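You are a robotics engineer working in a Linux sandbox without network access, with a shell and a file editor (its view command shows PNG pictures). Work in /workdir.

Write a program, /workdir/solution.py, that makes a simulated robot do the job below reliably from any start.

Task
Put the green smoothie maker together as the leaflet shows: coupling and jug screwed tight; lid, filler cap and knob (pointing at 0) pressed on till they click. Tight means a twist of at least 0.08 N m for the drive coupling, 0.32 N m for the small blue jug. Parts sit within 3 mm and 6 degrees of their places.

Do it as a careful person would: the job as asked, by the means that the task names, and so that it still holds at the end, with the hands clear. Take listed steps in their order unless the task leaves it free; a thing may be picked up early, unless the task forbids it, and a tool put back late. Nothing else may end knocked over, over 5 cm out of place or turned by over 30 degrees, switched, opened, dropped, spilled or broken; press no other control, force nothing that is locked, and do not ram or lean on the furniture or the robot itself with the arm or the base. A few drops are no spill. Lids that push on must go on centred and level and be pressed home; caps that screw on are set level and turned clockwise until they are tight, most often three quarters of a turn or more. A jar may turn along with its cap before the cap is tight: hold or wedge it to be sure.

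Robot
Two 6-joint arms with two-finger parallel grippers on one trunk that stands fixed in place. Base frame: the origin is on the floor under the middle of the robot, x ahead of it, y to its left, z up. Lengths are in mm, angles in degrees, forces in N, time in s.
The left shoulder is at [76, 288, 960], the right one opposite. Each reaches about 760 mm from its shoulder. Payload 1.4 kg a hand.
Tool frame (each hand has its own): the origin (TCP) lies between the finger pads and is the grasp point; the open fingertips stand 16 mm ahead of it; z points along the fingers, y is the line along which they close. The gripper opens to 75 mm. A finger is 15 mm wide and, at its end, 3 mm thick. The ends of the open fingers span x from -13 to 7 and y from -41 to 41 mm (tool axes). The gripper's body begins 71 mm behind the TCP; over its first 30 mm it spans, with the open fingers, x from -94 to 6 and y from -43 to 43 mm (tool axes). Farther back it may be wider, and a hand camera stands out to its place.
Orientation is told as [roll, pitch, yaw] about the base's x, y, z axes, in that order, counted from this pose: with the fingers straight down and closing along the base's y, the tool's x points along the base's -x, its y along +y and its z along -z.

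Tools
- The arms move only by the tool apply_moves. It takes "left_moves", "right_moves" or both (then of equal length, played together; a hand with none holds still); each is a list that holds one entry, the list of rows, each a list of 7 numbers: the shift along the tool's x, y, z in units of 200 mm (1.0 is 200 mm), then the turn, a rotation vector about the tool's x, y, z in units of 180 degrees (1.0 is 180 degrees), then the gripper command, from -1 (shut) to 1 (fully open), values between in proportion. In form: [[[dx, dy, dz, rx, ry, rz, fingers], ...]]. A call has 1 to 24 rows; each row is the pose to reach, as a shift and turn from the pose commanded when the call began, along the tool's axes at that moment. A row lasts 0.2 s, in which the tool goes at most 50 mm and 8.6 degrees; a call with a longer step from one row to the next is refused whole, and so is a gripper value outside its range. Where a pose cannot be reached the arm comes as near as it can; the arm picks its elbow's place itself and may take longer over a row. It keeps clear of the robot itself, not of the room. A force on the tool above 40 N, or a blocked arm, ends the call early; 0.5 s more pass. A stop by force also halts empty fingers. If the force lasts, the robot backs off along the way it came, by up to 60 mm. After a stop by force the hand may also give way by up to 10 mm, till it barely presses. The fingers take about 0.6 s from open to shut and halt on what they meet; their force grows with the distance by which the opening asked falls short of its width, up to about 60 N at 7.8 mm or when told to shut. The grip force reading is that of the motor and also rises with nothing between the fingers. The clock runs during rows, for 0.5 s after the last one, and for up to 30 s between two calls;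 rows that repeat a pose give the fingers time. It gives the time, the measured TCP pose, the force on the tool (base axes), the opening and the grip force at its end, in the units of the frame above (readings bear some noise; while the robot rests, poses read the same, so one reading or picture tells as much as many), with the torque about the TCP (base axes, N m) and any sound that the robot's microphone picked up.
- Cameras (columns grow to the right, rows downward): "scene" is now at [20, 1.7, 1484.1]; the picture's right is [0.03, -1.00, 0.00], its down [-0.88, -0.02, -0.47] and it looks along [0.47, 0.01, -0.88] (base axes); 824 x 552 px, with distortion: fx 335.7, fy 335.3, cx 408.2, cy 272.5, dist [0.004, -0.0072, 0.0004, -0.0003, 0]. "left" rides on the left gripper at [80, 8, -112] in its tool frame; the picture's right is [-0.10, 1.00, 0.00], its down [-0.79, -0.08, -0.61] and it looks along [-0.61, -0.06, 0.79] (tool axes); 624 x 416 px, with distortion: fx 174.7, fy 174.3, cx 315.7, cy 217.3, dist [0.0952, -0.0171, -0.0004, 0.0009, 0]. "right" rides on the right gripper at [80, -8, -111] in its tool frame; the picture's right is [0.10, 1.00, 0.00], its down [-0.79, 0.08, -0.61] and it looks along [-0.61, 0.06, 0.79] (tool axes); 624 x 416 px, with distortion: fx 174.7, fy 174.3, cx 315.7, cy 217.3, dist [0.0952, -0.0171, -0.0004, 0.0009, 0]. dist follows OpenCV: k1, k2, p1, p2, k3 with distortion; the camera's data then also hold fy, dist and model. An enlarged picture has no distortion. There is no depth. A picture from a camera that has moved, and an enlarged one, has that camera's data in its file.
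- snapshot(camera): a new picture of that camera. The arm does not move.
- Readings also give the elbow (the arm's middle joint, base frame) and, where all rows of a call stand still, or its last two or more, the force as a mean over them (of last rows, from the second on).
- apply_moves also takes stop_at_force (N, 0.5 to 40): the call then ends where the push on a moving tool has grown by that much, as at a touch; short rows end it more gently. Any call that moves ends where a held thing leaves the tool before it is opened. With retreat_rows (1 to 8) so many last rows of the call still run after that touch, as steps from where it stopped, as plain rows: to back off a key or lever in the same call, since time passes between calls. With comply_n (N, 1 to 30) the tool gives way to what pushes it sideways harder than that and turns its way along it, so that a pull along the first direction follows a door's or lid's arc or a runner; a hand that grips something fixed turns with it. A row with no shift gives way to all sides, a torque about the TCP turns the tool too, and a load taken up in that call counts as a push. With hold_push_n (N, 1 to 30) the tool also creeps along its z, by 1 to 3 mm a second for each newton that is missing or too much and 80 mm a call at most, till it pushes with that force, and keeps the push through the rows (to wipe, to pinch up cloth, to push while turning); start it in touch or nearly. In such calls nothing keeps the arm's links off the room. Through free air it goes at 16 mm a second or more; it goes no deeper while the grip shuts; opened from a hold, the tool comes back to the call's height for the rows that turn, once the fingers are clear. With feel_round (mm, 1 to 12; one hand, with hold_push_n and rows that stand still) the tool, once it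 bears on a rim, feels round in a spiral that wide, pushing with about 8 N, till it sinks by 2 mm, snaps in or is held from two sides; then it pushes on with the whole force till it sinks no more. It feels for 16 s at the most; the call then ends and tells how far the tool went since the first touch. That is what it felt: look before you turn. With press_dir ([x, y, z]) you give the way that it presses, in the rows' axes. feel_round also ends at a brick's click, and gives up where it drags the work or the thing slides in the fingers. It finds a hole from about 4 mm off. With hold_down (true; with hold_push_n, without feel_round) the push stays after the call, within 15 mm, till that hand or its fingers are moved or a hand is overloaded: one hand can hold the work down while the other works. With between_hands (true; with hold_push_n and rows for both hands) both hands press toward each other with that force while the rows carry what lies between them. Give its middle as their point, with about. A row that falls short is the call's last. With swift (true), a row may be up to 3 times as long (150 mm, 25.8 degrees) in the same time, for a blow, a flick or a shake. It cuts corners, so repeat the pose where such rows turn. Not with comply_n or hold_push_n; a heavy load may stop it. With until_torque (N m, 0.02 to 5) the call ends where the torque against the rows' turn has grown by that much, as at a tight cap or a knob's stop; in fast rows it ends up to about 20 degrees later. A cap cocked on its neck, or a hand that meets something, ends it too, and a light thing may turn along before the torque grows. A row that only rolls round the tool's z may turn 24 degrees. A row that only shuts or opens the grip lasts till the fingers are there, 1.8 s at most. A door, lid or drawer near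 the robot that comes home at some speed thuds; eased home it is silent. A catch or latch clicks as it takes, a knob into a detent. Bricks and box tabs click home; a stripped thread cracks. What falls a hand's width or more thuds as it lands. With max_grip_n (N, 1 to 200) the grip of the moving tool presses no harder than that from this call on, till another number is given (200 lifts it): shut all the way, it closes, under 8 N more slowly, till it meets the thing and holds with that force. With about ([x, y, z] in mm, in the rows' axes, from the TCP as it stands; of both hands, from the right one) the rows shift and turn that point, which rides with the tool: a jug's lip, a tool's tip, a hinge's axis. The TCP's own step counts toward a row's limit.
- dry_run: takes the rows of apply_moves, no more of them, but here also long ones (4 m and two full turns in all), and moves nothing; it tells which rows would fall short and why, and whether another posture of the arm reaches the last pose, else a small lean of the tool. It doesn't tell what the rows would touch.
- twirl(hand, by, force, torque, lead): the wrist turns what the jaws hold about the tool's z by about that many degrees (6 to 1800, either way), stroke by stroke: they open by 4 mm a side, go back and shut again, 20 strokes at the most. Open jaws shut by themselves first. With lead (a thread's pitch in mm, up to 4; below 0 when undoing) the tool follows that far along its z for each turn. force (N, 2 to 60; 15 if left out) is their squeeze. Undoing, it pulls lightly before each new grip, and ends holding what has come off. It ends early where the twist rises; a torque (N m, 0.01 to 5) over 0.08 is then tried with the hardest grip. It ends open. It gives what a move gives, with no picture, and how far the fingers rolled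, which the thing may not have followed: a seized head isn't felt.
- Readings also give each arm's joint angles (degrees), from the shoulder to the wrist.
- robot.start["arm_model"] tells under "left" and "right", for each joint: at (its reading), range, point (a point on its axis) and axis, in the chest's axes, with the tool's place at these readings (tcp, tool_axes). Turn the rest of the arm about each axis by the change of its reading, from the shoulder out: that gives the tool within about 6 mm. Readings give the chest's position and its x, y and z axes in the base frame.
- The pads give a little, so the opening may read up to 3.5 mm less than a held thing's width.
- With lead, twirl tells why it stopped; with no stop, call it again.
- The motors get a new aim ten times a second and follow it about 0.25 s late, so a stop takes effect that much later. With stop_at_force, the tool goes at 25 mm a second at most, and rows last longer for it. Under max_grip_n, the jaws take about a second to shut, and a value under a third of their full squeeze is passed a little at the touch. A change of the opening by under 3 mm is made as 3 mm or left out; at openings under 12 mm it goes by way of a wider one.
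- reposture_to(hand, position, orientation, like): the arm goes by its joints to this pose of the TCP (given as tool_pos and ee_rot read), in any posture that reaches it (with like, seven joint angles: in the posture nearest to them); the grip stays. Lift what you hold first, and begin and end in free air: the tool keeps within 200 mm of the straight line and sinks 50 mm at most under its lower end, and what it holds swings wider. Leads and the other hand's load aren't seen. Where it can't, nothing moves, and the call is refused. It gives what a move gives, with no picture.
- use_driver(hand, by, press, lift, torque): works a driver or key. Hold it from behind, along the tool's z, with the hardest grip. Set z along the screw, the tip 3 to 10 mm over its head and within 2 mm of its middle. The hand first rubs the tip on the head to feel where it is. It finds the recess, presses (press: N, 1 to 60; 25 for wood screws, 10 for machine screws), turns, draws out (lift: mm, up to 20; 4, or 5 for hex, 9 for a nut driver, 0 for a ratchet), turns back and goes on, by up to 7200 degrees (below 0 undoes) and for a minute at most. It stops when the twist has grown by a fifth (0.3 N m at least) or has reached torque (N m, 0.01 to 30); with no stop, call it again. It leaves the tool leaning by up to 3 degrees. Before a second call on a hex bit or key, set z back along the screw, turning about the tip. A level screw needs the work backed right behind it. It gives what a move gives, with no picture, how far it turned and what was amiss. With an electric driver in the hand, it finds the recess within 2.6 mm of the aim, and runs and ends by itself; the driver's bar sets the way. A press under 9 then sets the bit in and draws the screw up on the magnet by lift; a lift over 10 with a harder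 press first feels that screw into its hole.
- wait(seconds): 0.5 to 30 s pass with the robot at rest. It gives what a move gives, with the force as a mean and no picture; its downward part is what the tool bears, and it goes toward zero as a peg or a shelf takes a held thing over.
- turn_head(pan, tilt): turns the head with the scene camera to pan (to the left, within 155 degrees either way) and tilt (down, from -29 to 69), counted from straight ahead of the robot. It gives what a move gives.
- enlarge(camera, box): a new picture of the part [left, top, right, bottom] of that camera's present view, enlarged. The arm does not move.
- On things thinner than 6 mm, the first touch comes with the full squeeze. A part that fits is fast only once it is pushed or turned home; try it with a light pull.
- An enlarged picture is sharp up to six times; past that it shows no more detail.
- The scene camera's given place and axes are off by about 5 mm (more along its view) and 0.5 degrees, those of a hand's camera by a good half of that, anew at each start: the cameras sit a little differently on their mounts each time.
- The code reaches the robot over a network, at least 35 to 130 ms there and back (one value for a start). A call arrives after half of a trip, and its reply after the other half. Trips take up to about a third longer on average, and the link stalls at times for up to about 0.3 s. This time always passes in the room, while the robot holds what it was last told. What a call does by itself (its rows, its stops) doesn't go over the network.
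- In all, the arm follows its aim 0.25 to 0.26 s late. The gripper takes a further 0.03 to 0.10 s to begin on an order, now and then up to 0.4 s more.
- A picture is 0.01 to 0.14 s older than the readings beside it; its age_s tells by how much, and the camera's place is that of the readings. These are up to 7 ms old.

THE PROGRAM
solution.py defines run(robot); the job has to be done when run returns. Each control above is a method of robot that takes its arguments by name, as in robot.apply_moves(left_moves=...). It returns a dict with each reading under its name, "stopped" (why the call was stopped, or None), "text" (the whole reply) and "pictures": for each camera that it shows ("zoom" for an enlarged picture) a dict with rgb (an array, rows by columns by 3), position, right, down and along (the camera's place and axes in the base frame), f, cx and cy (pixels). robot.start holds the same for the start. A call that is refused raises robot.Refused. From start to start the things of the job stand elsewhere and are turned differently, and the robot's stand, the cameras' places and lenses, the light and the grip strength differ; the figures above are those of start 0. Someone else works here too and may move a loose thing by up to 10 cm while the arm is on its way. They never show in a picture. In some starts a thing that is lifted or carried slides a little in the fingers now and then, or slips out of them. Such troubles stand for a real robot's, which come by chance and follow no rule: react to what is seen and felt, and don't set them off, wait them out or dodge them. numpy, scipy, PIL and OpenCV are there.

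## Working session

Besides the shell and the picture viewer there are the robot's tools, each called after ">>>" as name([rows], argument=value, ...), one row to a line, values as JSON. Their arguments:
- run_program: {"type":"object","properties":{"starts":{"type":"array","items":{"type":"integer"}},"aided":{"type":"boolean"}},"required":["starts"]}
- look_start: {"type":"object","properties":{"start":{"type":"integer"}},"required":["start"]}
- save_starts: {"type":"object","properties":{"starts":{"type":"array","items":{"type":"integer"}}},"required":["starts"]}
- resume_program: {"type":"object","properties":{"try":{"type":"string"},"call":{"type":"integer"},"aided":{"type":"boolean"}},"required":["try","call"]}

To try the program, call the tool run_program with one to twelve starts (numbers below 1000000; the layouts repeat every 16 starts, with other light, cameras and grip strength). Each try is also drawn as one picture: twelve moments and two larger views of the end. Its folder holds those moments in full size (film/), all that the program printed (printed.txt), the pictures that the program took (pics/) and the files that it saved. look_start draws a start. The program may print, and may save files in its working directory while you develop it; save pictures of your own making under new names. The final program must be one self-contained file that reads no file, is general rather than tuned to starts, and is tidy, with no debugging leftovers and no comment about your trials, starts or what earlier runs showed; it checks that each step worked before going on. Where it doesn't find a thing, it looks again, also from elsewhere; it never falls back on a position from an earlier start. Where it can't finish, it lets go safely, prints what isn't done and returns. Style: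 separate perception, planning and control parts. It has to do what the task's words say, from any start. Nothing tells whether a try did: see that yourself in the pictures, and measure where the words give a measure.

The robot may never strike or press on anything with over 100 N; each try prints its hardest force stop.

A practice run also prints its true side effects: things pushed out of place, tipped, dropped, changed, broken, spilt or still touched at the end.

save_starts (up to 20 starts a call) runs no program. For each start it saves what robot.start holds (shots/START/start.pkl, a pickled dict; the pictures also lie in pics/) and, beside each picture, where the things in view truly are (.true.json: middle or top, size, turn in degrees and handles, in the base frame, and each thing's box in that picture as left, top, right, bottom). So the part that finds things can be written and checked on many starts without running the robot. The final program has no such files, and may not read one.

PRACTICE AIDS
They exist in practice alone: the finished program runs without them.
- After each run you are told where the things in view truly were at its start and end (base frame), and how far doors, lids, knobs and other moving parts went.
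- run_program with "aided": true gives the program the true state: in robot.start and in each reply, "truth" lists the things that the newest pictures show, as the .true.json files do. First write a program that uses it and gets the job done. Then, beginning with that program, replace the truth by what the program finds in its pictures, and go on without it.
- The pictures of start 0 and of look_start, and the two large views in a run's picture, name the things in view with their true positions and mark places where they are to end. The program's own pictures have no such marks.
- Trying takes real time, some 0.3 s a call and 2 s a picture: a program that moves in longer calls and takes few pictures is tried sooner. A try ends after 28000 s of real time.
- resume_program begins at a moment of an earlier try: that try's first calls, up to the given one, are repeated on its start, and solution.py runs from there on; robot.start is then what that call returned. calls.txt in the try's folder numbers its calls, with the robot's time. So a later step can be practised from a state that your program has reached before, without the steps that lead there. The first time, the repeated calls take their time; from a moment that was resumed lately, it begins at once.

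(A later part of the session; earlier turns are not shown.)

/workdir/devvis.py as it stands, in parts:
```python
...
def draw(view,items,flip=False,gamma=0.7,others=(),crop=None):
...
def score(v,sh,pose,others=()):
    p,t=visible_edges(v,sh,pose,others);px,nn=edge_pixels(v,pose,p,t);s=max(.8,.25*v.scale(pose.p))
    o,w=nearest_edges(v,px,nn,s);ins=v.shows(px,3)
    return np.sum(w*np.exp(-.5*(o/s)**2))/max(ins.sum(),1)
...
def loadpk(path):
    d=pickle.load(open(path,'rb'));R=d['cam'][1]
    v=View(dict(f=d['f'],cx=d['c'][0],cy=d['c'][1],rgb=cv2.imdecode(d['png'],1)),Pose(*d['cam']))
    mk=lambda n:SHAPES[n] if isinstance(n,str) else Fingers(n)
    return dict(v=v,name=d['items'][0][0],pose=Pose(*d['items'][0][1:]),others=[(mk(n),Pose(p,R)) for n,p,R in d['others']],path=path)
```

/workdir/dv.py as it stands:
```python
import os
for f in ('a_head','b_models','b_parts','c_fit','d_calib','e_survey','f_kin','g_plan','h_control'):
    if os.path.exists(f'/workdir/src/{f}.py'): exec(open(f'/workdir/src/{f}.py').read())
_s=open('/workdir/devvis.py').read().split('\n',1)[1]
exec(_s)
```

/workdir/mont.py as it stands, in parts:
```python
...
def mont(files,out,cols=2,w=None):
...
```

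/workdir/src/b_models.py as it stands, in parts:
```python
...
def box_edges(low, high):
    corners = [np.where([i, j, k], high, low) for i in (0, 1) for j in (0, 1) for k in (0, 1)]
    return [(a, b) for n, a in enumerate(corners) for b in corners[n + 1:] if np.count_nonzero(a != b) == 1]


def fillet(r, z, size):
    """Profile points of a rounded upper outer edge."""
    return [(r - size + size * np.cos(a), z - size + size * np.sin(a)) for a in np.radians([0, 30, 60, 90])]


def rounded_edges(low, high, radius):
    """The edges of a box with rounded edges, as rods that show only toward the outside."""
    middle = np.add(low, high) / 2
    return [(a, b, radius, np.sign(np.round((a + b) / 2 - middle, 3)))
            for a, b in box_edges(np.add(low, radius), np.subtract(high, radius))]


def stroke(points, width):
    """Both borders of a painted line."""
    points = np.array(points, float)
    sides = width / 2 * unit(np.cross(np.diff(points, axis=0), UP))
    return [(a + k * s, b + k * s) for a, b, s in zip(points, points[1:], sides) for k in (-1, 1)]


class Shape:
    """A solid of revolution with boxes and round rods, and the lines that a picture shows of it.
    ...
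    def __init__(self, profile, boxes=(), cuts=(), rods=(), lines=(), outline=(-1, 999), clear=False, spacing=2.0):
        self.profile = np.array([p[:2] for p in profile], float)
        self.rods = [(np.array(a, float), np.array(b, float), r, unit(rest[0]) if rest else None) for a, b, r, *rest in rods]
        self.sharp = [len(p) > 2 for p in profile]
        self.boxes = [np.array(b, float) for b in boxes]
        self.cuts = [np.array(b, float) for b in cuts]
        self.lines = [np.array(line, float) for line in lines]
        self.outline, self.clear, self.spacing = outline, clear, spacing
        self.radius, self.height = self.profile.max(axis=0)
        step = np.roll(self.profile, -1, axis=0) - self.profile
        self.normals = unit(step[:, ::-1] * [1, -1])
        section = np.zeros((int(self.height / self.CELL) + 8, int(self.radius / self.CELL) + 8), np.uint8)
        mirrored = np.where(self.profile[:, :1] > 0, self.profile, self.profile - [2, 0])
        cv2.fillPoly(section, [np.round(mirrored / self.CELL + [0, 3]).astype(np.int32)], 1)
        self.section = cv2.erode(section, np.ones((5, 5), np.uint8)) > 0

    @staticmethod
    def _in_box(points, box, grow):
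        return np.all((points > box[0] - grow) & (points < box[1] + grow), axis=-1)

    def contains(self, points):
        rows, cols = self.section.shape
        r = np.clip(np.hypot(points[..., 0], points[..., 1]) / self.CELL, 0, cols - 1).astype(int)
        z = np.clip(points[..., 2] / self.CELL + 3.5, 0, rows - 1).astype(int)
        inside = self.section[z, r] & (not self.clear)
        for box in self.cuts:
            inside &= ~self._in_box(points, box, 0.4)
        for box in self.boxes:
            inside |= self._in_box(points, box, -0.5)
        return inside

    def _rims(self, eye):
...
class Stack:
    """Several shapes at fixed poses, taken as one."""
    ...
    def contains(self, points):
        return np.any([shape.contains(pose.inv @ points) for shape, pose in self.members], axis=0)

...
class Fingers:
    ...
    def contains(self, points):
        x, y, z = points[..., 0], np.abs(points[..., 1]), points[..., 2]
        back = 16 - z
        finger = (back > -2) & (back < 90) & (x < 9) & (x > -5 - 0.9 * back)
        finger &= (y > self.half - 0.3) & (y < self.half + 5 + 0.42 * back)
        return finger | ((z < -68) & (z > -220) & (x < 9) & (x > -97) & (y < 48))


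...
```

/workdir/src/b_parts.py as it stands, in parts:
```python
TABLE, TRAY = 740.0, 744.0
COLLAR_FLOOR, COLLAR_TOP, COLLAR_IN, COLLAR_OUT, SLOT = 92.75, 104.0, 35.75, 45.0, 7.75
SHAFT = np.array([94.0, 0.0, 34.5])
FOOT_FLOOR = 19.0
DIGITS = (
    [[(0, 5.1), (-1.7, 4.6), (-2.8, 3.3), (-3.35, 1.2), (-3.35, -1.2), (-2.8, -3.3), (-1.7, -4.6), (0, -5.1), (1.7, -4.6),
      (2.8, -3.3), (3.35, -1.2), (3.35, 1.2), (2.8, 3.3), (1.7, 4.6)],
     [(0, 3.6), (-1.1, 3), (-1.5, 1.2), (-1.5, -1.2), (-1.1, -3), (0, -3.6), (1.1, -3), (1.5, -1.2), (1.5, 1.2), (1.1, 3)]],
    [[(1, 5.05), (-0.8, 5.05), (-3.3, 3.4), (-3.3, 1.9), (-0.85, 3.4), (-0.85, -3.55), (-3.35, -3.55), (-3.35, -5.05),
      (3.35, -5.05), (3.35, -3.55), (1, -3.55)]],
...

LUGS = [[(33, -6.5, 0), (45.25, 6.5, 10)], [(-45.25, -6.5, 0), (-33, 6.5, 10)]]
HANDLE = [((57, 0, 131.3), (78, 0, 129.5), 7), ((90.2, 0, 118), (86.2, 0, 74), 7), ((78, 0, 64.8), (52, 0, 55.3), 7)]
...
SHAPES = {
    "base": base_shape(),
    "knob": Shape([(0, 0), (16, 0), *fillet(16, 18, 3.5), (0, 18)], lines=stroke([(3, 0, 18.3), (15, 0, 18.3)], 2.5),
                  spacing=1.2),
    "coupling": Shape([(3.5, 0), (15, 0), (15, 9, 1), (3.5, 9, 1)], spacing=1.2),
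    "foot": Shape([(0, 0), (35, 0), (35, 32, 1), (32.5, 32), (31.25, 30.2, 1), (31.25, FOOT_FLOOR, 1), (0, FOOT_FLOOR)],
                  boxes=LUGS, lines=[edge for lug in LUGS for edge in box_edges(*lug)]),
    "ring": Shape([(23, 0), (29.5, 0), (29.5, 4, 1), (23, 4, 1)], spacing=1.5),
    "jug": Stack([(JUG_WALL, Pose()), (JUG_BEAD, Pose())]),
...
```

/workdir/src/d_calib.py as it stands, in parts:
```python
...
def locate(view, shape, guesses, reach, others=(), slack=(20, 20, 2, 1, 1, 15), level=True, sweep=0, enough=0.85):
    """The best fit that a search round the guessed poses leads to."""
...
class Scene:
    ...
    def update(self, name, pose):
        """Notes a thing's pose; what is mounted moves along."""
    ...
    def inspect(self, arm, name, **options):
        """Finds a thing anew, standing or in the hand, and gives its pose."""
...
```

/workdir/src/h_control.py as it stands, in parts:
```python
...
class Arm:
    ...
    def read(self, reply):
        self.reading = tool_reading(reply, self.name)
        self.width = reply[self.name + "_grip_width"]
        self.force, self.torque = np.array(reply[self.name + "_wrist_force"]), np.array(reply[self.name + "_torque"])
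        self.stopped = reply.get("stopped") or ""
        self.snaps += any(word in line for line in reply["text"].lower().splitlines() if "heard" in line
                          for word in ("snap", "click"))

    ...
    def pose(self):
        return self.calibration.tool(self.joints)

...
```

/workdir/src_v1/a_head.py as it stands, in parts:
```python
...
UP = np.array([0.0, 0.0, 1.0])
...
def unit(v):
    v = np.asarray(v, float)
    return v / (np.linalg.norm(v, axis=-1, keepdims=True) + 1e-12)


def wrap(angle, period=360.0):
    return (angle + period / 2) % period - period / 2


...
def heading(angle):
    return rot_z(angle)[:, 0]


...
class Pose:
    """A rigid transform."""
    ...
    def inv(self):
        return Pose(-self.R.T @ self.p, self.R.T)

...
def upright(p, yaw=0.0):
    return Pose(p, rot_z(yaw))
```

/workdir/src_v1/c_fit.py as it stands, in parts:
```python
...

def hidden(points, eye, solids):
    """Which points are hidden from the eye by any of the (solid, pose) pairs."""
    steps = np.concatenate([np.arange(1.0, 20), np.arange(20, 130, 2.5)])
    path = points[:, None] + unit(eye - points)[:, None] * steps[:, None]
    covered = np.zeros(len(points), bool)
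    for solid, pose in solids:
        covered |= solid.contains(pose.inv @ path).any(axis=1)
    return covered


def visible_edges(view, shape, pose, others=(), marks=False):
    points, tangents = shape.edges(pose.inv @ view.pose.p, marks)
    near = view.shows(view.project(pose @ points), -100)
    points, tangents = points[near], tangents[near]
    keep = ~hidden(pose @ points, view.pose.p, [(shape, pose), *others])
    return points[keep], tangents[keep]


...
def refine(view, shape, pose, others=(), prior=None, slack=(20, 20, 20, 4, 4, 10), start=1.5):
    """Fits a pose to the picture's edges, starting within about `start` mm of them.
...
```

```bash
cd /workdir; grep -h "look foot" runs/016_start12/log.txt runs/016_start5/log.txt | sed 's/  */ /g' | cut -c1-110 | tail -14; ls runs/016_start12/dbg/*foot*.jpg | tail -8; python3 - <<'E'
from dv import *
fs=sorted(glob.glob('runs/016_start12/dbg/*foot*.pkl'))[-7:-4]+sorted(glob.glob('runs/016_start5/dbg/*foot*.pkl'))[-3:]
ims=[]
for f in fs:
    d=loadpk(f); ims.append(draw(d['v'],[(SHAPES['foot'],d['pose'])],flip=True,gamma=.5,others=d['others']))
mont(ims,'/tmp/m.png',3,620)
E
```

```text
look foot [583.3 5. 833.2] yaw -96.3 tilt 0.5 q 0.76 310 moved [ 0.3 1.2 -10.9] true foot [597. 6. 832.] yaw -
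look foot [582.7 1.2 831.4] yaw -95.7 tilt 0.5 q 0.60 319 moved [-0.6 -3.8 -1.7] true foot [597. 6. 832.] yaw 
look foot [583. 1.3 831.7] yaw -96.7 tilt 0.4 q 0.70 308 moved [-13.9 -3.8 -10.9] true foot [597. 6. 832.] yaw
look foot [583.1 3. 833.5] yaw -95.2 tilt 0.8 q 0.61 259 moved [0. 1.8 1.8] true foot [597. 6. 832.] yaw -95.0
look foot [641.1 211.4 738.8] yaw 59.1 tilt 0.4 q 0.83 381 moved [ 19.7 -15. -5.2] true foot [617. 226. 744.] 
look foot [642. 212.1 739.8] yaw 58.8 tilt 0.3 q 0.69 362 moved [0.9 0.7 1. ] true foot [617. 226. 744.] yaw 6
look foot [644.8 209.3 739.7] yaw 59.5 tilt 0.3 q 0.67 311 moved [ 2.7 -2.8 -0.1] true foot [619. 225. 744.] y
look foot [ 496.9 -113.1 832.4] yaw 90.6 tilt 0.4 q 0.78 301 moved [-0.7 0.2 -4. ] true foot [477. -97. 832.] 
look foot [ 495. -113. 832.4] yaw 91.4 tilt 0.4 q 0.69 291 moved [-1.9 0.1 -0. ] true foot [477. -97. 832.] ya
look foot [ 494.9 -111.6 832.3] yaw 92.0 tilt 0.1 q 0.62 265 moved [-0.1 1.4 -0.1] true foot [477. -97. 832.] 
look foot [ 494.5 -111.5 833. ] yaw 92.1 tilt 0.4 q 0.64 221 moved [-0.4 0. 0.8] true foot [477. -97. 832.] ya
look foot [ 493.5 -111.5 833.8] yaw 94.1 tilt 0.9 q 0.59 229 moved [-1. 0. 0.8] true foot [477. -97. 832.] yaw
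look foot [ 491.9 -109.4 848. ] yaw 93.1 tilt 0.6 q 0.68 198 moved [ 6.9 -13.3 12.2] true foot [477. -97. 832.
look foot [ 496.7 -117.9 849.1] yaw 88.2 tilt 0.9 q 0.37 196 moved [ 4.7 -8.5 1.2] true foot [477. -97. 832.] 
runs/016_start12/dbg/018_foot.jpg
runs/016_start12/dbg/019_foot.jpg
runs/016_start12/dbg/020_foot.jpg
runs/016_start12/dbg/022_foot.jpg
runs/016_start12/dbg/030_foot.jpg
runs/016_start12/dbg/035_foot.jpg
runs/016_start12/dbg/040_foot.jpg
runs/016_start12/dbg/042_foot.jpg
```

View /tmp/m.png

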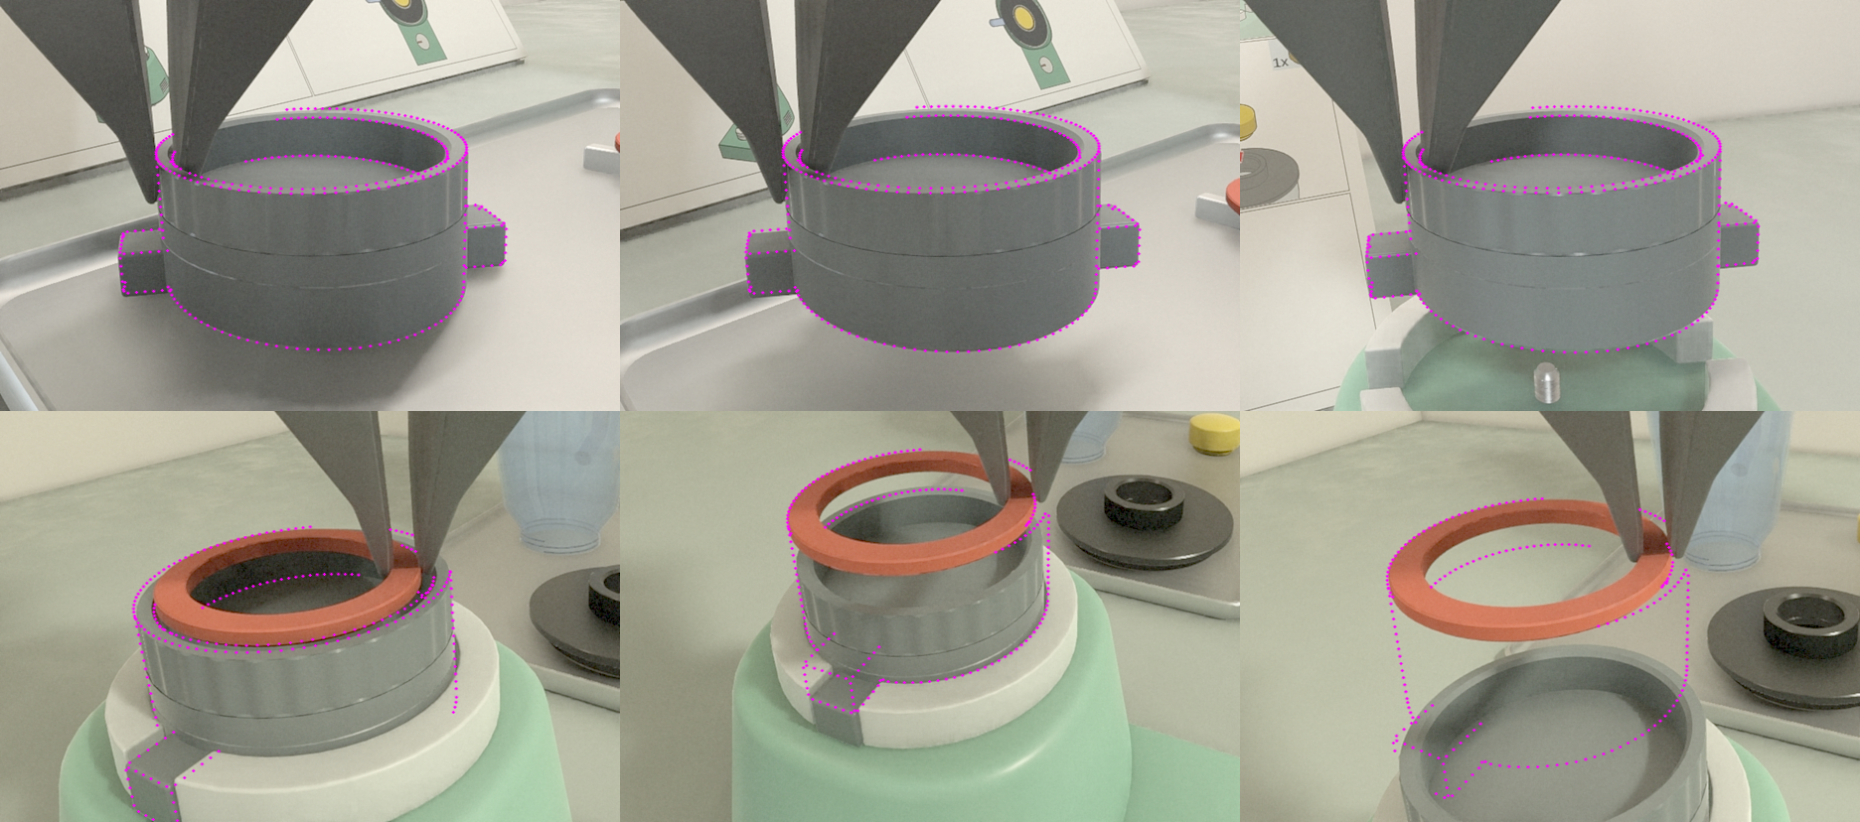

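```bash
cd /workdir; cat shapes0.py | head -40; python3 - <<'E'
from dv import *
ims=[]
for f in ['runs/016_start12/dbg/018_foot.pkl']+sorted(glob.glob('runs/016_start10/dbg/*foot*.pkl'))[:1]:
    d=loadpk(f); v=d['v']
    fit=refine(v,SHAPES['foot'],d['pose'],d['others'],slack=(20,20,20,10,10,10),start=1.5)
    print(f,fit.quality,fit.pose.tilt,fit.pose.p-d['pose'].p)
    a=draw(v,[(SHAPES['foot'],fit.pose)],flip=True,gamma=.5,others=d['others'],crop=15)
    ims.append(a)
mont(ims,'/tmp/m.png',2,900)
E
```

```text
def knob(r=16,h=18,f=3.5,p0=3,p1=15,pw=2.5):
    return Shape([(0,0),(r,0),*fillet(r,h,f),(0,h)],lines=stroke([(p0,0,h+.3),(p1,0,h+.3)],pw),spacing=1.2)
def coupling(r=15,h=9,rh=3.5):
    return Shape([(rh,0),(r,0),(r,h,1),(rh,h,1)],spacing=1.2)
def foot(r=35,h=32,ri=30,fl=19,lw=6,lh=11,lr=45):
    lugs=[[(33,-lw,0),(lr,lw,lh)],[(-lr,-lw,0),(-33,lw,lh)]]
    return Shape([(0,0),(r,0),(r,h,1),(ri,h,1),(ri,fl,1),(0,fl)],boxes=lugs,lines=sum([box_edges(*b) for b in lugs],[]))
def ring(r=29.5,ri=23,h=4):
    return Shape([(ri,0),(r,0),(r,h,1),(ri,h,1)],spacing=1.5)
def cap(r=22,h=28,f=4.5,z=7.5,rp=16.5):
    return Shape([(0,0),(rp,0),(rp,z),(r,z),*fillet(r,h,f),(0,h)],spacing=1.5)
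def lid(r=58,z0=10,z1=15,rp=49,rb=26,h=30,rh=18,rc=20,zh=10):
    return Shape([(0,0),(rp,0),(rp,z0),(r,z0),(r,z1,1),(rb,z1),(rb,h,1),(rc,h,1),(rh,h-2),(rh,zh),(0,zh)],spacing=2.5)
def jug(r=55,h=150,rn=30,zn=12,rs=43,zs=32,w=2,hx=0,hz=0,hr=6.5):
    path=np.array([(57,0,131),(80,0,129.5),(88,0,126),(91.5,0,118),(88.5,0,72),(85,0,66),(80,0,64),(50,0,53)])+[hx,0,hz]
    return Shape([(rn-w,0),(rn,0),(rn,zn),(rs,zs),(r,h,1),(r-w,h),(rs-w,zs),(rn-w,zn)],rods=[(path[i],path[i+1],hr) for i in (0,3,6)],clear=True,spacing=3)
DIGITS=[[[(-2.6,0),(-2.3,2.6),(-1.1,4.1),(1.1,4.1),(2.3,2.6),(2.6,0),(2.3,-2.6),(1.1,-4.1),(-1.1,-4.1),(-2.3,-2.6),(-2.6,0)]],
[[(0.3,4),(0.3,-3.4)],[(-3.4,-4.2),(3.4,-4.2)]],
[[(-2.6,2.3),(-1.7,3.9),(0,4.3),(1.8,3.8),(2.5,2.2),(1.7,0.4),(-2,-2.8)],[(-3,-4.2),(3.4,-4.2)]],
[[(-2.6,2.4),(-1.5,4),(0,4.3),(1.8,3.8),(2.4,2.3),(1.6,0.7)],[(1.8,-0.6),(2.7,-2.2),(1.9,-3.8),(0,-4.3),(-1.9,-3.8),(-2.8,-2.2)]]]
def base(ro=45,ri=35.75,z0=92.75,h=104,sw=7.75,sx=94,pz=34.5,pw=43,px=134.5,pr=5,sr=3,sh=8,kh=8,dr=26.2,dx=-0.2,dy=-0.3):
    lines=[]
    for s in (-1,1):
        for t in (-1,1):
            a,b=[np.array([t*sw,s*np.sqrt(r*r-sw*sw),h]) for r in (ri,ro)]
            lines+=[(a,b),(a,a-(h-z0)*UP),(b,b-(h-z0)*UP)]
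    for k,g in enumerate(DIGITS):
        c=np.array([sx+dx,dy,pz])+dr*heading(45*k-90)
        for st in g: lines+=stroke([c+[-v,u,0] for u,v in st],1.6)
    x,y,z=px-pr,pw-pr,pz-pr
    rods=[((66,-y,z),(x,-y,z),pr),((66,y,z),(x,y,z),pr),((x,-y,z),(x,y,z),pr),((sx,0,pz),(sx,0,pz+kh),sr),((0,0,z0),(0,0,z0+sh),sr)]
    return Shape([(0,4),(62,4),(60,40),(50,z0-3),(47,z0),(ro,z0,1),(ro,h,1),(ri,h,1),(ri,z0,1),(0,z0)],cuts=[[(-sw,-50,z0),(sw,50,h+2)]],boxes=[[(40,-pw+pr/4,5),(px-pr/4,pw-pr/4,pz-pr/4)]],rods=rods,lines=lines,outline=(z0-.1,999),spacing=1.8) 

def foot(r=35,h=32,ri=30,rc=32,zc=30,fl=19.25,lw=6,lh=11,lr=45,rl=35):
    lugs=[[(33,-lw,0),(lr,lw,lh)],[(-lr,-lw,0),(-33,lw,lh)]]
    return Shape([(0,0),(rl,0),(r,h,1),(rc,h,1),(ri,zc,1),(ri,fl,1),(0,fl)],boxes=lugs,lines=sum([box_edges(*b) for b in lugs],[]))
runs/016_start12/dbg/018_foot.pkl 0.6995667102290135 0.42027574189396344 [ 0.12 -0.11 -0.06]
runs/016_start10/dbg/012_foot.pkl 0.8049634886697462 0.4807433267564619 [-0.    0.01 -0.01]
```

View /tmp/m.png

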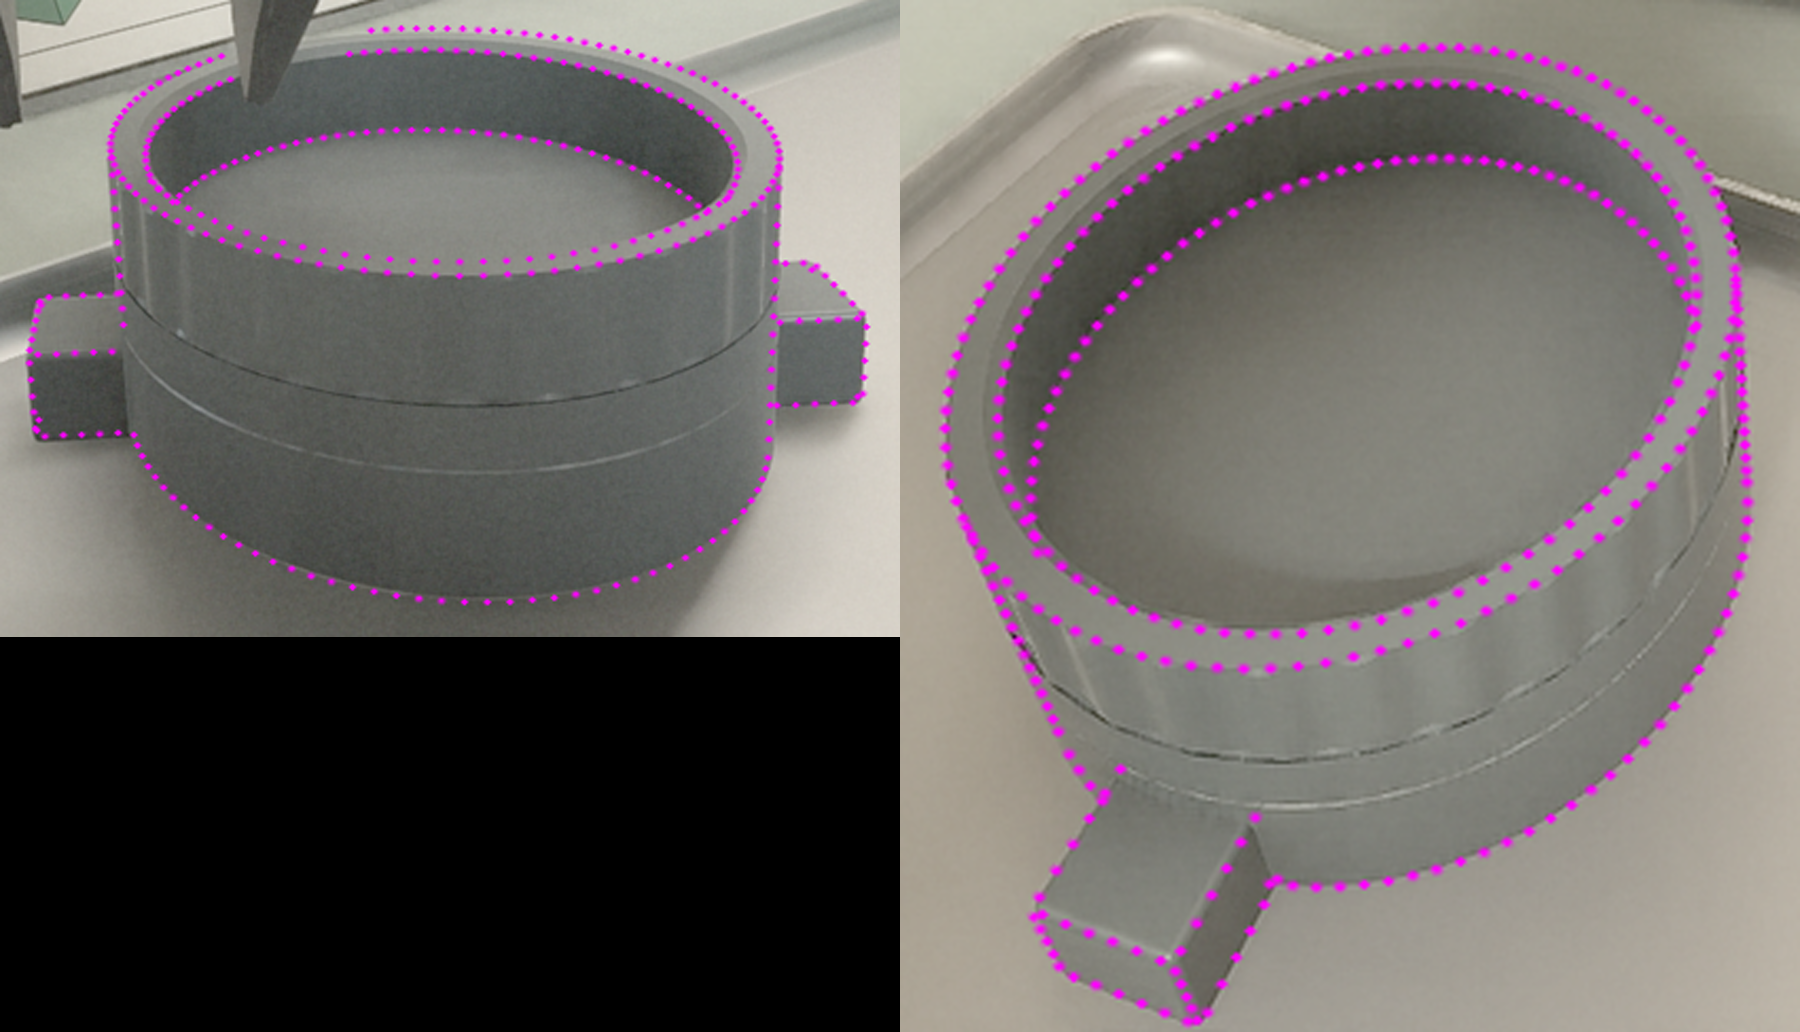

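```bash
cd /workdir; cat > t19.py <<'E'
from dv import *
import random
def gather(name,pat,n,minq=.66,cond=lambda d:True):
    out=[]
    fs=sorted(glob.glob(pat)); random.Random(1).shuffle(fs)
    for f in fs:
        try: d=loadpk(f)
        except Exception as e: continue
        if d['name']!=name or not cond(d): continue
        fit=refine(d['v'],SHAPES[name],d['pose'],d['others'],slack=(20,20,20,6,6,10),start=1)
        if fit.quality<minq: continue
        d['prior']=d['pose']; d['pose']=fit.pose; d['slack']=(20,20,20,6,6,10); out.append(d)
        if len(out)>=n: break
    return out
def score2(d,sh,pose):
    return score(d['v'],sh,pose,d['others'])
def tune2(fn,free,data,rounds=(.5,.25),**fixed):
    import inspect
    par={k:v.default for k,v in inspect.signature(fn).parameters.items()};par.update(fixed)
    def ev(par,keep=False):
        sh=fn(**par);tot=0
        for d in data:
            f=refine(d['v'],sh,d['pose'],d['others'],prior=d['prior'],slack=d['slack'],start=.6);tot+=score2(d,sh,f.pose)
            if keep: d['pose']=f.pose
        return tot/len(data)
    best=ev(par,True);print('start %.3f'%best)
    for st in rounds:
        for k in free:
            for sg in (1,-1):
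                ok=False
                while True:
                    q=dict(par)
                    for kk in k.split('+'): q[kk]+=sg*st
                    e=ev(q)
                    if e>best+.001: best=e;par=q;ok=True
                    else: break
                if ok: break
        ev(par,True);print(fn.__name__,'%.3f'%best,par,flush=True)
    return par
if __name__=='__main__':
    data=gather('foot','runs/01[56]*/dbg/*foot.pkl',14,cond=lambda d:d['pose'].p[2]<800)
    print([round(np.degrees(np.arcsin(unit(d['v'].pose.p-d['pose'].p)[2]))) for d in data])
    def foot(r=35,h=32,ri=31.25,rc=32.5,zc=30.2,fl=19,lw=6.5,lh=10,lr=45.25,rl=35):
        lugs=[[(33,-lw,0),(lr,lw,lh)],[(-lr,-lw,0),(-33,lw,lh)]]
        return Shape([(0,0),(rl,0),(r,h,1),(rc,h),(ri,zc,1),(ri,fl,1),(0,fl)],boxes=lugs,lines=sum([box_edges(*b) for b in lugs],[]))
    tune2(foot,['h+zc','h','zc','ri+rc','rc','fl','r','lh','lw','lr'],data,(.5,.5,.25))
E
time python3 t19.py
```

```text
[26, 41, 36, 56, 55, 37, 53, 27, 44, 44, 44, 42, 47, 29]
start 0.623
foot 0.672 {'r': 35, 'h': 31.5, 'ri': 30.75, 'rc': 32.0, 'zc': 29.7, 'fl': 19, 'lw': 6.5, 'lh': 10, 'lr': 45.25, 'rl': 35}
foot 0.736 {'r': 35, 'h': 31.0, 'ri': 30.75, 'rc': 32.0, 'zc': 29.7, 'fl': 19, 'lw': 6.5, 'lh': 9.5, 'lr': 45.25, 'rl': 35}
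foot 0.746 {'r': 35, 'h': 31.25, 'ri': 30.75, 'rc': 32.0, 'zc': 29.95, 'fl': 19, 'lw': 6.5, 'lh': 9.75, 'lr': 45.25, 'rl': 35}
real	0m35.544s
user	0m35.636s
sys	0m0.052s
```

```bash
cd /workdir; cat > t20.py <<'E'
from t19 import *
import sys
w=sys.argv[1]
el=lambda data:print([round(np.degrees(np.arcsin(unit(d['v'].pose.p-d['pose'].p)[2]))) for d in data])
if w=='a':
    data=gather('ring','runs/01[56]*/dbg/*ring.pkl',14); el(data)
    def ring(r=29.5,ri=23,h=4): return Shape([(ri,0),(r,0),(r,h,1),(ri,h,1)],spacing=1.5)
    tune2(ring,['ri','h'],data,(.5,.25))
    data=gather('coupling','runs/01[56]*/dbg/*coupling.pkl',14); el(data)
    def coupling(r=15,h=9,rh=3.5): return Shape([(rh,0),(r,0),(r,h,1),(rh,h,1)],spacing=1.2)
    tune2(coupling,['h','rh'],data,(.5,.25))
    data=gather('knob','runs/01[456]*/dbg/*knob.pkl',14); el(data)
    def knob(r=16,h=18,f=3.5,p0=3,p1=15,pw=2.5): return Shape([(0,0),(r,0),*fillet(r,h,f),(0,h)],lines=stroke([(p0,0,h+.3),(p1,0,h+.3)],pw),spacing=1.2)
    tune2(knob,['h','f','pw'],data,(.5,.25))
else:
    data=gather('base','runs/016*/dbg/*base.pkl',16,.7); el(data)
    def base(ri=35.75,z0=92.75,h=104,sw=7.75,sx=94,pz=34.5,sh=6.3,sy=0,ch=0.01):
        lines=[]
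        for end in (-1,1):
            for side in (-sw,sw):
                a,b=(np.array([side,end*np.sqrt(r*r-sw*sw),h]) for r in (ri,45)); down=(z0-h)*UP
                lines+=[(a,b),(a,a+down),(b,b+down)]
        S=np.array([sx,0,pz])
        for number,outlines in enumerate(DIGITS):
            middle=S+[-0.5,-0.25,0]+26.2*heading(45*number-90)
            for outline in outlines:
                points=[middle+[-v,u,0] for u,v in outline]; lines+=zip(points,points[1:]+points[:1])
        rods=[rod for rod in rounded_edges((50,-44.15,2.8),(135,44.15,pz),6.2) if rod[3][0]>=0]
        rods+=[(S,S+7.5*UP,3),(z0*UP+[0,sy,0],(z0+sh)*UP+[0,sy,0],3)]
        profile=[(0,4),(63,4),(61,40),(51,z0-3),(48,z0),(45,z0,1),(45,h,1),(ri+ch,h,1),(ri,h-ch),(ri,z0,1),(0,z0)]
        return Shape(profile,boxes=[[(40,-42.5,4.5),(133.4,42.5,33)]],rods=rods,lines=lines,spacing=1.8,cuts=[[(-sw,-50,z0),(sw,50,h+2)]],outline=(z0-.1,999))
    tune2(base,['ri','h','z0','sw','sy','ch'],data,(.5,.25))
E
(python3 t20.py a > /tmp/a.txt 2>&1 &  python3 t20.py b > /tmp/b.txt 2>&1; wait); cat /tmp/a.txt /tmp/b.txt
```

```text
[28, 45, 36, 23, 43, 27, 43, 45, 28, 26, 34, 43, 41, 25]
start 0.716
ring 0.772 {'r': 29.5, 'ri': 23, 'h': 3.0}
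ring 0.774 {'r': 29.5, 'ri': 23, 'h': 2.75}
[27, 35, 40, 38, 23, 31, 38, 37, 21, 38, 38, 29, 36, 28]
start 0.757
coupling 0.757 {'r': 15, 'h': 9, 'rh': 3.5}
coupling 0.776 {'r': 15, 'h': 9.25, 'rh': 3.75}
[42, 40, 35, 26, 16, 39, 31, 41, 63, 39, 27, 67, 36, 60]
start 0.805
knob 0.843 {'r': 16, 'h': 17.5, 'f': 3.5, 'p0': 3, 'p1': 15, 'pw': 3.0}
knob 0.853 {'r': 16, 'h': 17.75, 'f': 3.25, 'p0': 3, 'p1': 15, 'pw': 3.0}
[54, 54, 56, 55, 45, 47, 52, 48, 22, 51, 51, 55, 59, 42, 21, 45]
start 0.815
base 0.815 {'ri': 35.75, 'z0': 92.75, 'h': 104, 'sw': 7.75, 'sx': 94, 'pz': 34.5, 'sh': 6.3, 'sy': 0, 'ch': 0.01}
base 0.828 {'ri': 36.0, 'z0': 92.75, 'h': 104, 'sw': 7.75, 'sx': 94, 'pz': 34.5, 'sh': 6.3, 'sy': 0, 'ch': -0.24}
```

```bash
cd /workdir; python3 - <<'E'
import re
def sub(path,a,b,count=1):
    s=open(path).read()
    assert a in s,(path,a)
    open(path,'w').write(s.replace(a,b,count))
# ---- models
p='src/b_models.py'
sub(p,'''        section = np.zeros((int(self.height / self.CELL) + 8, int(self.radius / self.CELL) + 8), np.uint8)
        mirrored = np.where(self.profile[:, :1] > 0, self.profile, self.profile - [2, 0])
        cv2.fillPoly(section, [np.round(mirrored / self.CELL + [0, 3]).astype(np.int32)], 1)
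        self.section = cv2.erode(section, np.ones((5, 5), np.uint8)) > 0
''','''        section = np.zeros((int(self.height / self.CELL) + 20, int(self.radius / self.CELL) + 10), np.uint8)
        mirrored = np.where(self.profile[:, :1] > 0, self.profile, self.profile - [2, 0])
        cv2.fillPoly(section, [np.round(mirrored / self.CELL + [0, 9]).astype(np.int32)], 1)
        self.distance = self.CELL * (cv2.distanceTransform(1 - section, cv2.DIST_L2, 3) - cv2.distanceTransform(section, cv2.DIST_L2, 3))
''')
sub(p,'''    def contains(self, points):
        rows, cols = self.section.shape
        r = np.clip(np.hypot(points[..., 0], points[..., 1]) / self.CELL, 0, cols - 1).astype(int)
        z = np.clip(points[..., 2] / self.CELL + 3.5, 0, rows - 1).astype(int)
        inside = self.section[z, r] & (not self.clear)
        for box in self.cuts:
            inside &= ~self._in_box(points, box, 0.4)
        for box in self.boxes:
            inside |= self._in_box(points, box, -0.5)
        return inside
''','''    def contains(self, points, grow):
        rows, cols = self.distance.shape
        r = np.clip(np.hypot(points[..., 0], points[..., 1]) / self.CELL, 0, cols - 1).astype(int)
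        z = np.clip(points[..., 2] / self.CELL + 9.5, 0, rows - 1).astype(int)
        inside = (self.distance[z, r] < grow) & (not self.clear)
        for box in self.cuts:
            inside &= ~self._in_box(points, box, -grow)
        for box in self.boxes:
            inside |= self._in_box(points, box, grow)
        return inside
''')
sub(p,'''    def contains(self, points):
        return np.any([shape.contains(pose.inv @ points) for shape, pose in self.members], axis=0)''','''    def contains(self, points, grow):
        return np.any([shape.contains(pose.inv @ points, grow) for shape, pose in self.members], axis=0)''')
sub(p,'''    def contains(self, points):
        x, y, z''','''    def contains(self, points, grow):
        x, y, z''')
sub(p,'(y > self.half - 0.3)','(y > self.half - grow / 2)')
p='src/c_fit.py'
sub(p,'''def hidden(points, eye, solids):
    """Which points are hidden from the eye by any of the (solid, pose) pairs."""''','''def hidden(points, eye, solids, grow):
    """Which points are hidden from the eye by any of the (solid, pose) pairs, grown by so many mm."""''')
sub(p,'solid.contains(pose.inv @ path)','solid.contains(pose.inv @ path, grow)')
sub(p,'''    keep = ~hidden(pose @ points, view.pose.p, [(shape, pose), *others])''','''    keep = ~(hidden(pose @ points, view.pose.p, [(shape, pose)], -0.6) | hidden(pose @ points, view.pose.p, others, 0.6))''')
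p='src/b_parts.py'
sub(p,'92.75, 104.0, 35.75, 45.0, 7.75','92.75, 104.0, 36.0, 45.0, 7.75')
sub(p,'FOOT_FLOOR = 19.0','FOOT_FLOOR = 19.4')
sub(p,'LUGS = [[(33, -6.5, 0), (45.25, 6.5, 10)], [(-45.25, -6.5, 0), (-33, 6.5, 10)]]','LUGS = [[(33, -6.5, 0.4), (45.25, 6.5, 10.1)], [(-45.25, -6.5, 0.4), (-33, 6.5, 10.1)]]')
sub(p,'''Shape([(0, 0), (16, 0), *fillet(16, 18, 3.5), (0, 18)], lines=stroke([(3, 0, 18.3), (15, 0, 18.3)], 2.5),''','''Shape([(0, 0.2), (16, 0.2), *fillet(16, 18, 3.25), (0, 18)], lines=stroke([(3, 0, 18.3), (15, 0, 18.3)], 3),''')
sub(p,'Shape([(3.5, 0), (15, 0), (15, 9, 1), (3.5, 9, 1)], spacing=1.2)','Shape([(3.75, 0.3), (15, 0.3), (15, 9.5, 1), (3.75, 9.5, 1)], spacing=1.2)')
sub(p,'''Shape([(0, 0), (35, 0), (35, 32, 1), (32.5, 32), (31.25, 30.2, 1), (31.25, FOOT_FLOOR, 1), (0, FOOT_FLOOR)],''','''Shape([(0, 0.4), (35, 0.4), (35, 31.6, 1), (32, 31.6), (30.75, 30.3, 1), (30.75, FOOT_FLOOR, 1), (0, FOOT_FLOOR)],''')
sub(p,'Shape([(23, 0), (29.5, 0), (29.5, 4, 1), (23, 4, 1)], spacing=1.5)','Shape([(23, 0.55), (29.5, 0.55), (29.5, 3.45, 1), (23, 3.45, 1)], spacing=1.5)')
E
cat > t21.py <<'E'
from dv import *
# stack fit of base+foot on mounted views
fs=[f for f in sorted(glob.glob('runs/016*/dbg/*foot.pkl'))]
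ims=[]
for f in fs:
    d=loadpk(f); v=d['v']
    b=[o for o in d['others'] if o[0] is SHAPES['base']]
    if not b or abs(d['pose'].p[2]-832)>25 or np.linalg.norm((b[0][1].p-d['pose'].p)[:2])>25: continue
    held=np.hypot(*(b[0][1].inv@d['pose']).p[:2]); 
    oth=[o for o in d['others'] if o[0] is not SHAPES['base']]
    rel=upright((0,0,92.25),90)
    st=Stack([(SHAPES['base'],rel.inv),(SHAPES['foot'],Pose())])
    g=upright([*d['pose'].p[:2],832.25],d['pose'].yaw if abs(wrap(d['pose'].yaw-b[0][1].yaw-90))<90 else d['pose'].yaw+180)
    t=time.time();fit=locate(v,st,[g],14,oth,(10,10,10,1.5,1.5,8),level=False)
    f1=refine(v,SHAPES['foot'],fit.pose,oth+[(SHAPES['base'],fit.pose@rel.inv)],slack=(1,1,1,.3,.3,2),start=.8)
    f2=refine(v,SHAPES['base'],fit.pose@rel.inv,oth+[(SHAPES['foot'],fit.pose)],slack=(1,1,1,.3,.3,2),start=.8)
    print(f[5:17],f[-12:-9],'%.2f %.2f %.2f'%(fit.quality,f1.quality,f2.quality),fit.pose.p,(f2.pose.inv@f1.pose).p,'%.1f'%(time.time()-t))
E
python3 t21.py
```

```text
016_start10/ 024 0.78 0.85 0.97 [496.11  -0.21 833.93] [-0.37 -0.42 92.56] 0.3
016_start10/ 029 0.77 0.84 0.95 [497.     0.19 832.58] [-0.28 -0.42 92.52] 0.3
016_start10/ 031 0.74 0.76 0.89 [496.49  -0.98 833.52] [-0.19 -0.36 92.74] 0.3
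016_start10/ 032 0.74 0.80 0.91 [496.87  -0.95 833.15] [-0.32 -0.32 92.5 ] 0.3
016_start10/ 033 0.74 0.83 0.93 [496.12  -1.47 832.26] [-0.38 -0.21 92.46] 0.3
016_start10/ 034 0.67 0.80 0.95 [496.21  -0.48 832.35] [-0.27 -0.41 92.77] 0.3
016_start10/ 035 0.66 0.72 0.88 [496.32  -0.76 832.42] [-0.32 -0.28 92.48] 0.3
016_start10/ 036 0.71 0.84 0.97 [495.55  -1.38 832.47] [-0.42 -0.39 92.6 ] 0.3
016_start10/ 037 0.67 0.82 0.89 [495.56  -1.34 832.49] [-0.3  -0.25 92.54] 0.3
016_start10/ 038 0.69 0.80 0.91 [496.36  -0.39 832.24] [-0.31 -0.28 92.49] 0.3
016_start10/ 039 0.67 0.76 0.90 [496.54   0.26 831.77] [-0.49  0.06 92.09] 0.3
016_start10/ 040 0.71 0.81 0.97 [495.93  -0.91 832.57] [-0.51 -0.36 92.53] 0.3
016_start10/ 041 0.87 0.81 0.96 [494.99  -1.75 832.43] [-0.21 -0.12 92.45] 0.3
016_start10/ 042 0.56 0.78 0.78 [496.1    0.78 833.71] [-0.7  -1.01 92.38] 0.3
016_start12/ 030 0.70 0.90 0.98 [582.86   5.13 833.59] [-0.62  1.16 92.19] 0.3
016_start12/ 035 0.62 0.79 0.91 [580.64   3.3  833.44] [ 0.2   0.98 92.32] 0.3
016_start12/ 040 0.74 0.90 0.94 [582.8    1.63 832.3 ] [-0.13  1.53 92.23] 0.3
016_start12/ 042 0.66 0.72 0.78 [582.34   4.76 834.19] [ 0.27  0.29 92.96] 0.3
016_start15/ 021 0.75 0.86 0.91 [440.25 -10.3  831.22] [ 0.51  0.1  91.55] 0.4
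016_start15/ 026 0.70 0.81 0.83 [439.85 -11.98 831.86] [-0.07 -0.22 91.79] 0.3
016_start15/ 028 0.73 0.78 0.81 [440.43 -11.1  833.26] [ 0.06 -0.2  92.06] 0.3
016_start15/ 029 0.67 0.73 0.81 [440.48 -10.55 832.47] [ 0.09 -0.39 91.98] 0.3
016_start15/ 030 0.75 0.78 0.84 [440.04 -10.65 832.53] [ 0.05 -0.15 92.06] 0.3
016_start15/ 031 0.71 0.69 0.80 [440.16 -10.8  832.33] [ 0.13 -0.35 91.96] 0.3
016_start15/ 032 0.69 0.70 0.77 [440.62 -10.32 832.5 ] [ 0.05 -0.31 91.83] 0.3
016_start15/ 033 0.75 0.76 0.79 [440.56 -10.18 832.22] [ 0.05 -0.1  92.09] 0.3
016_start15/ 038 0.77 0.80 0.85 [439.81 -10.71 831.04] [ 0.19 -0.02 91.54] 0.3
016_start15/ 040 0.78 0.73 0.86 [440.15 -10.59 832.83] [ 0.06 -0.04 91.99] 0.3
016_start5/d 025 0.73 0.88 0.86 [ 493.75 -112.38  833.92] [-0.34 -0.64 92.6 ] 0.3
016_start5/d 030 0.69 0.87 0.97 [ 493.62 -112.19  833.54] [-0.42 -0.53 92.49] 0.3
016_start5/d 032 0.69 0.86 0.93 [ 493.56 -110.89  833.32] [-0.32 -0.6  92.61] 0.3
016_start5/d 033 0.69 0.87 0.90 [ 493.84 -111.4   833.16] [-0.16 -0.61 92.72] 0.3
016_start5/d 034 0.74 0.88 0.91 [ 493.56 -111.78  832.98] [-0.13 -0.49 92.64] 0.3
016_start5/d 039 0.87 0.89 0.94 [ 494.38 -112.25  833.24] [-0.15 -0.26 92.45] 0.3
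016_start5/d 041 0.24 0.37 0.20 [ 502.27 -122.95  846.23] [-0.17 -0.01 92.3 ] 0.3
```

```bash
cd /workdir; cat > t22.py <<'E'
from dv import *
rng=np.random.default_rng(0)
fs=[f for f in sorted(glob.glob('runs/016*/dbg/*foot.pkl'))]
res=[]
for f in fs[:]:
    d=loadpk(f); v=d['v']
    b=[o for o in d['others'] if o[0] is SHAPES['base']]
    if not b or abs(d['pose'].p[2]-832)>25 or np.linalg.norm((b[0][1].p-d['pose'].p)[:2])>25: continue
    oth=[o for o in d['others'] if o[0] is not SHAPES['base']]
    rel=upright((0,0,92.25),90)
    st=Stack([(SHAPES['base'],Pose()),(SHAPES['foot'],rel)])
    g=upright([*d['pose'].p[:2],832.25],d['pose'].yaw if abs(wrap(d['pose'].yaw-b[0][1].yaw-90))<90 else d['pose'].yaw+180)@rel.inv
    fit=locate(v,st,[g],14,oth,(10,10,10,1.5,1.5,8),level=False)
    if fit.quality<.6: continue
    row=[]
    for k in range(4):
        g=upright(fit.pose.p+rng.normal(size=3)*3,fit.pose.yaw+rng.normal()*1.5)
        a=locate(v,SHAPES['base'],[g],14,oth+[(SHAPES['foot'],g@rel)],(10,10,10,1.5,1.5,8),level=False)
        c=locate(v,st,[g],14,oth,(10,10,10,1.5,1.5,8),level=False)
        e=lambda x:np.linalg.norm(x.pose@(98*UP)-fit.pose@(98*UP))
        res.append((a.quality,e(a),c.quality,e(c)))
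res=np.array(res)
for n,i in (('base',0),('stack',2)):
    print(n,'q pct',np.percentile(res[:,i],[2,10,50]),'err pct',np.percentile(res[:,i+1],[50,90,98,100]), 'bad&accepted',np.sum((res[:,i]>.62)&(res[:,i+1]>1.5)),len(res))
E
python3 t22.py
```

```text
base q pct [0.75 0.8  0.9 ] err pct [0.36 1.36 1.89 1.96] bad&accepted 11 132
stack q pct [0.63 0.67 0.72] err pct [0.01 0.04 0.11 0.13] bad&accepted 0 132
```

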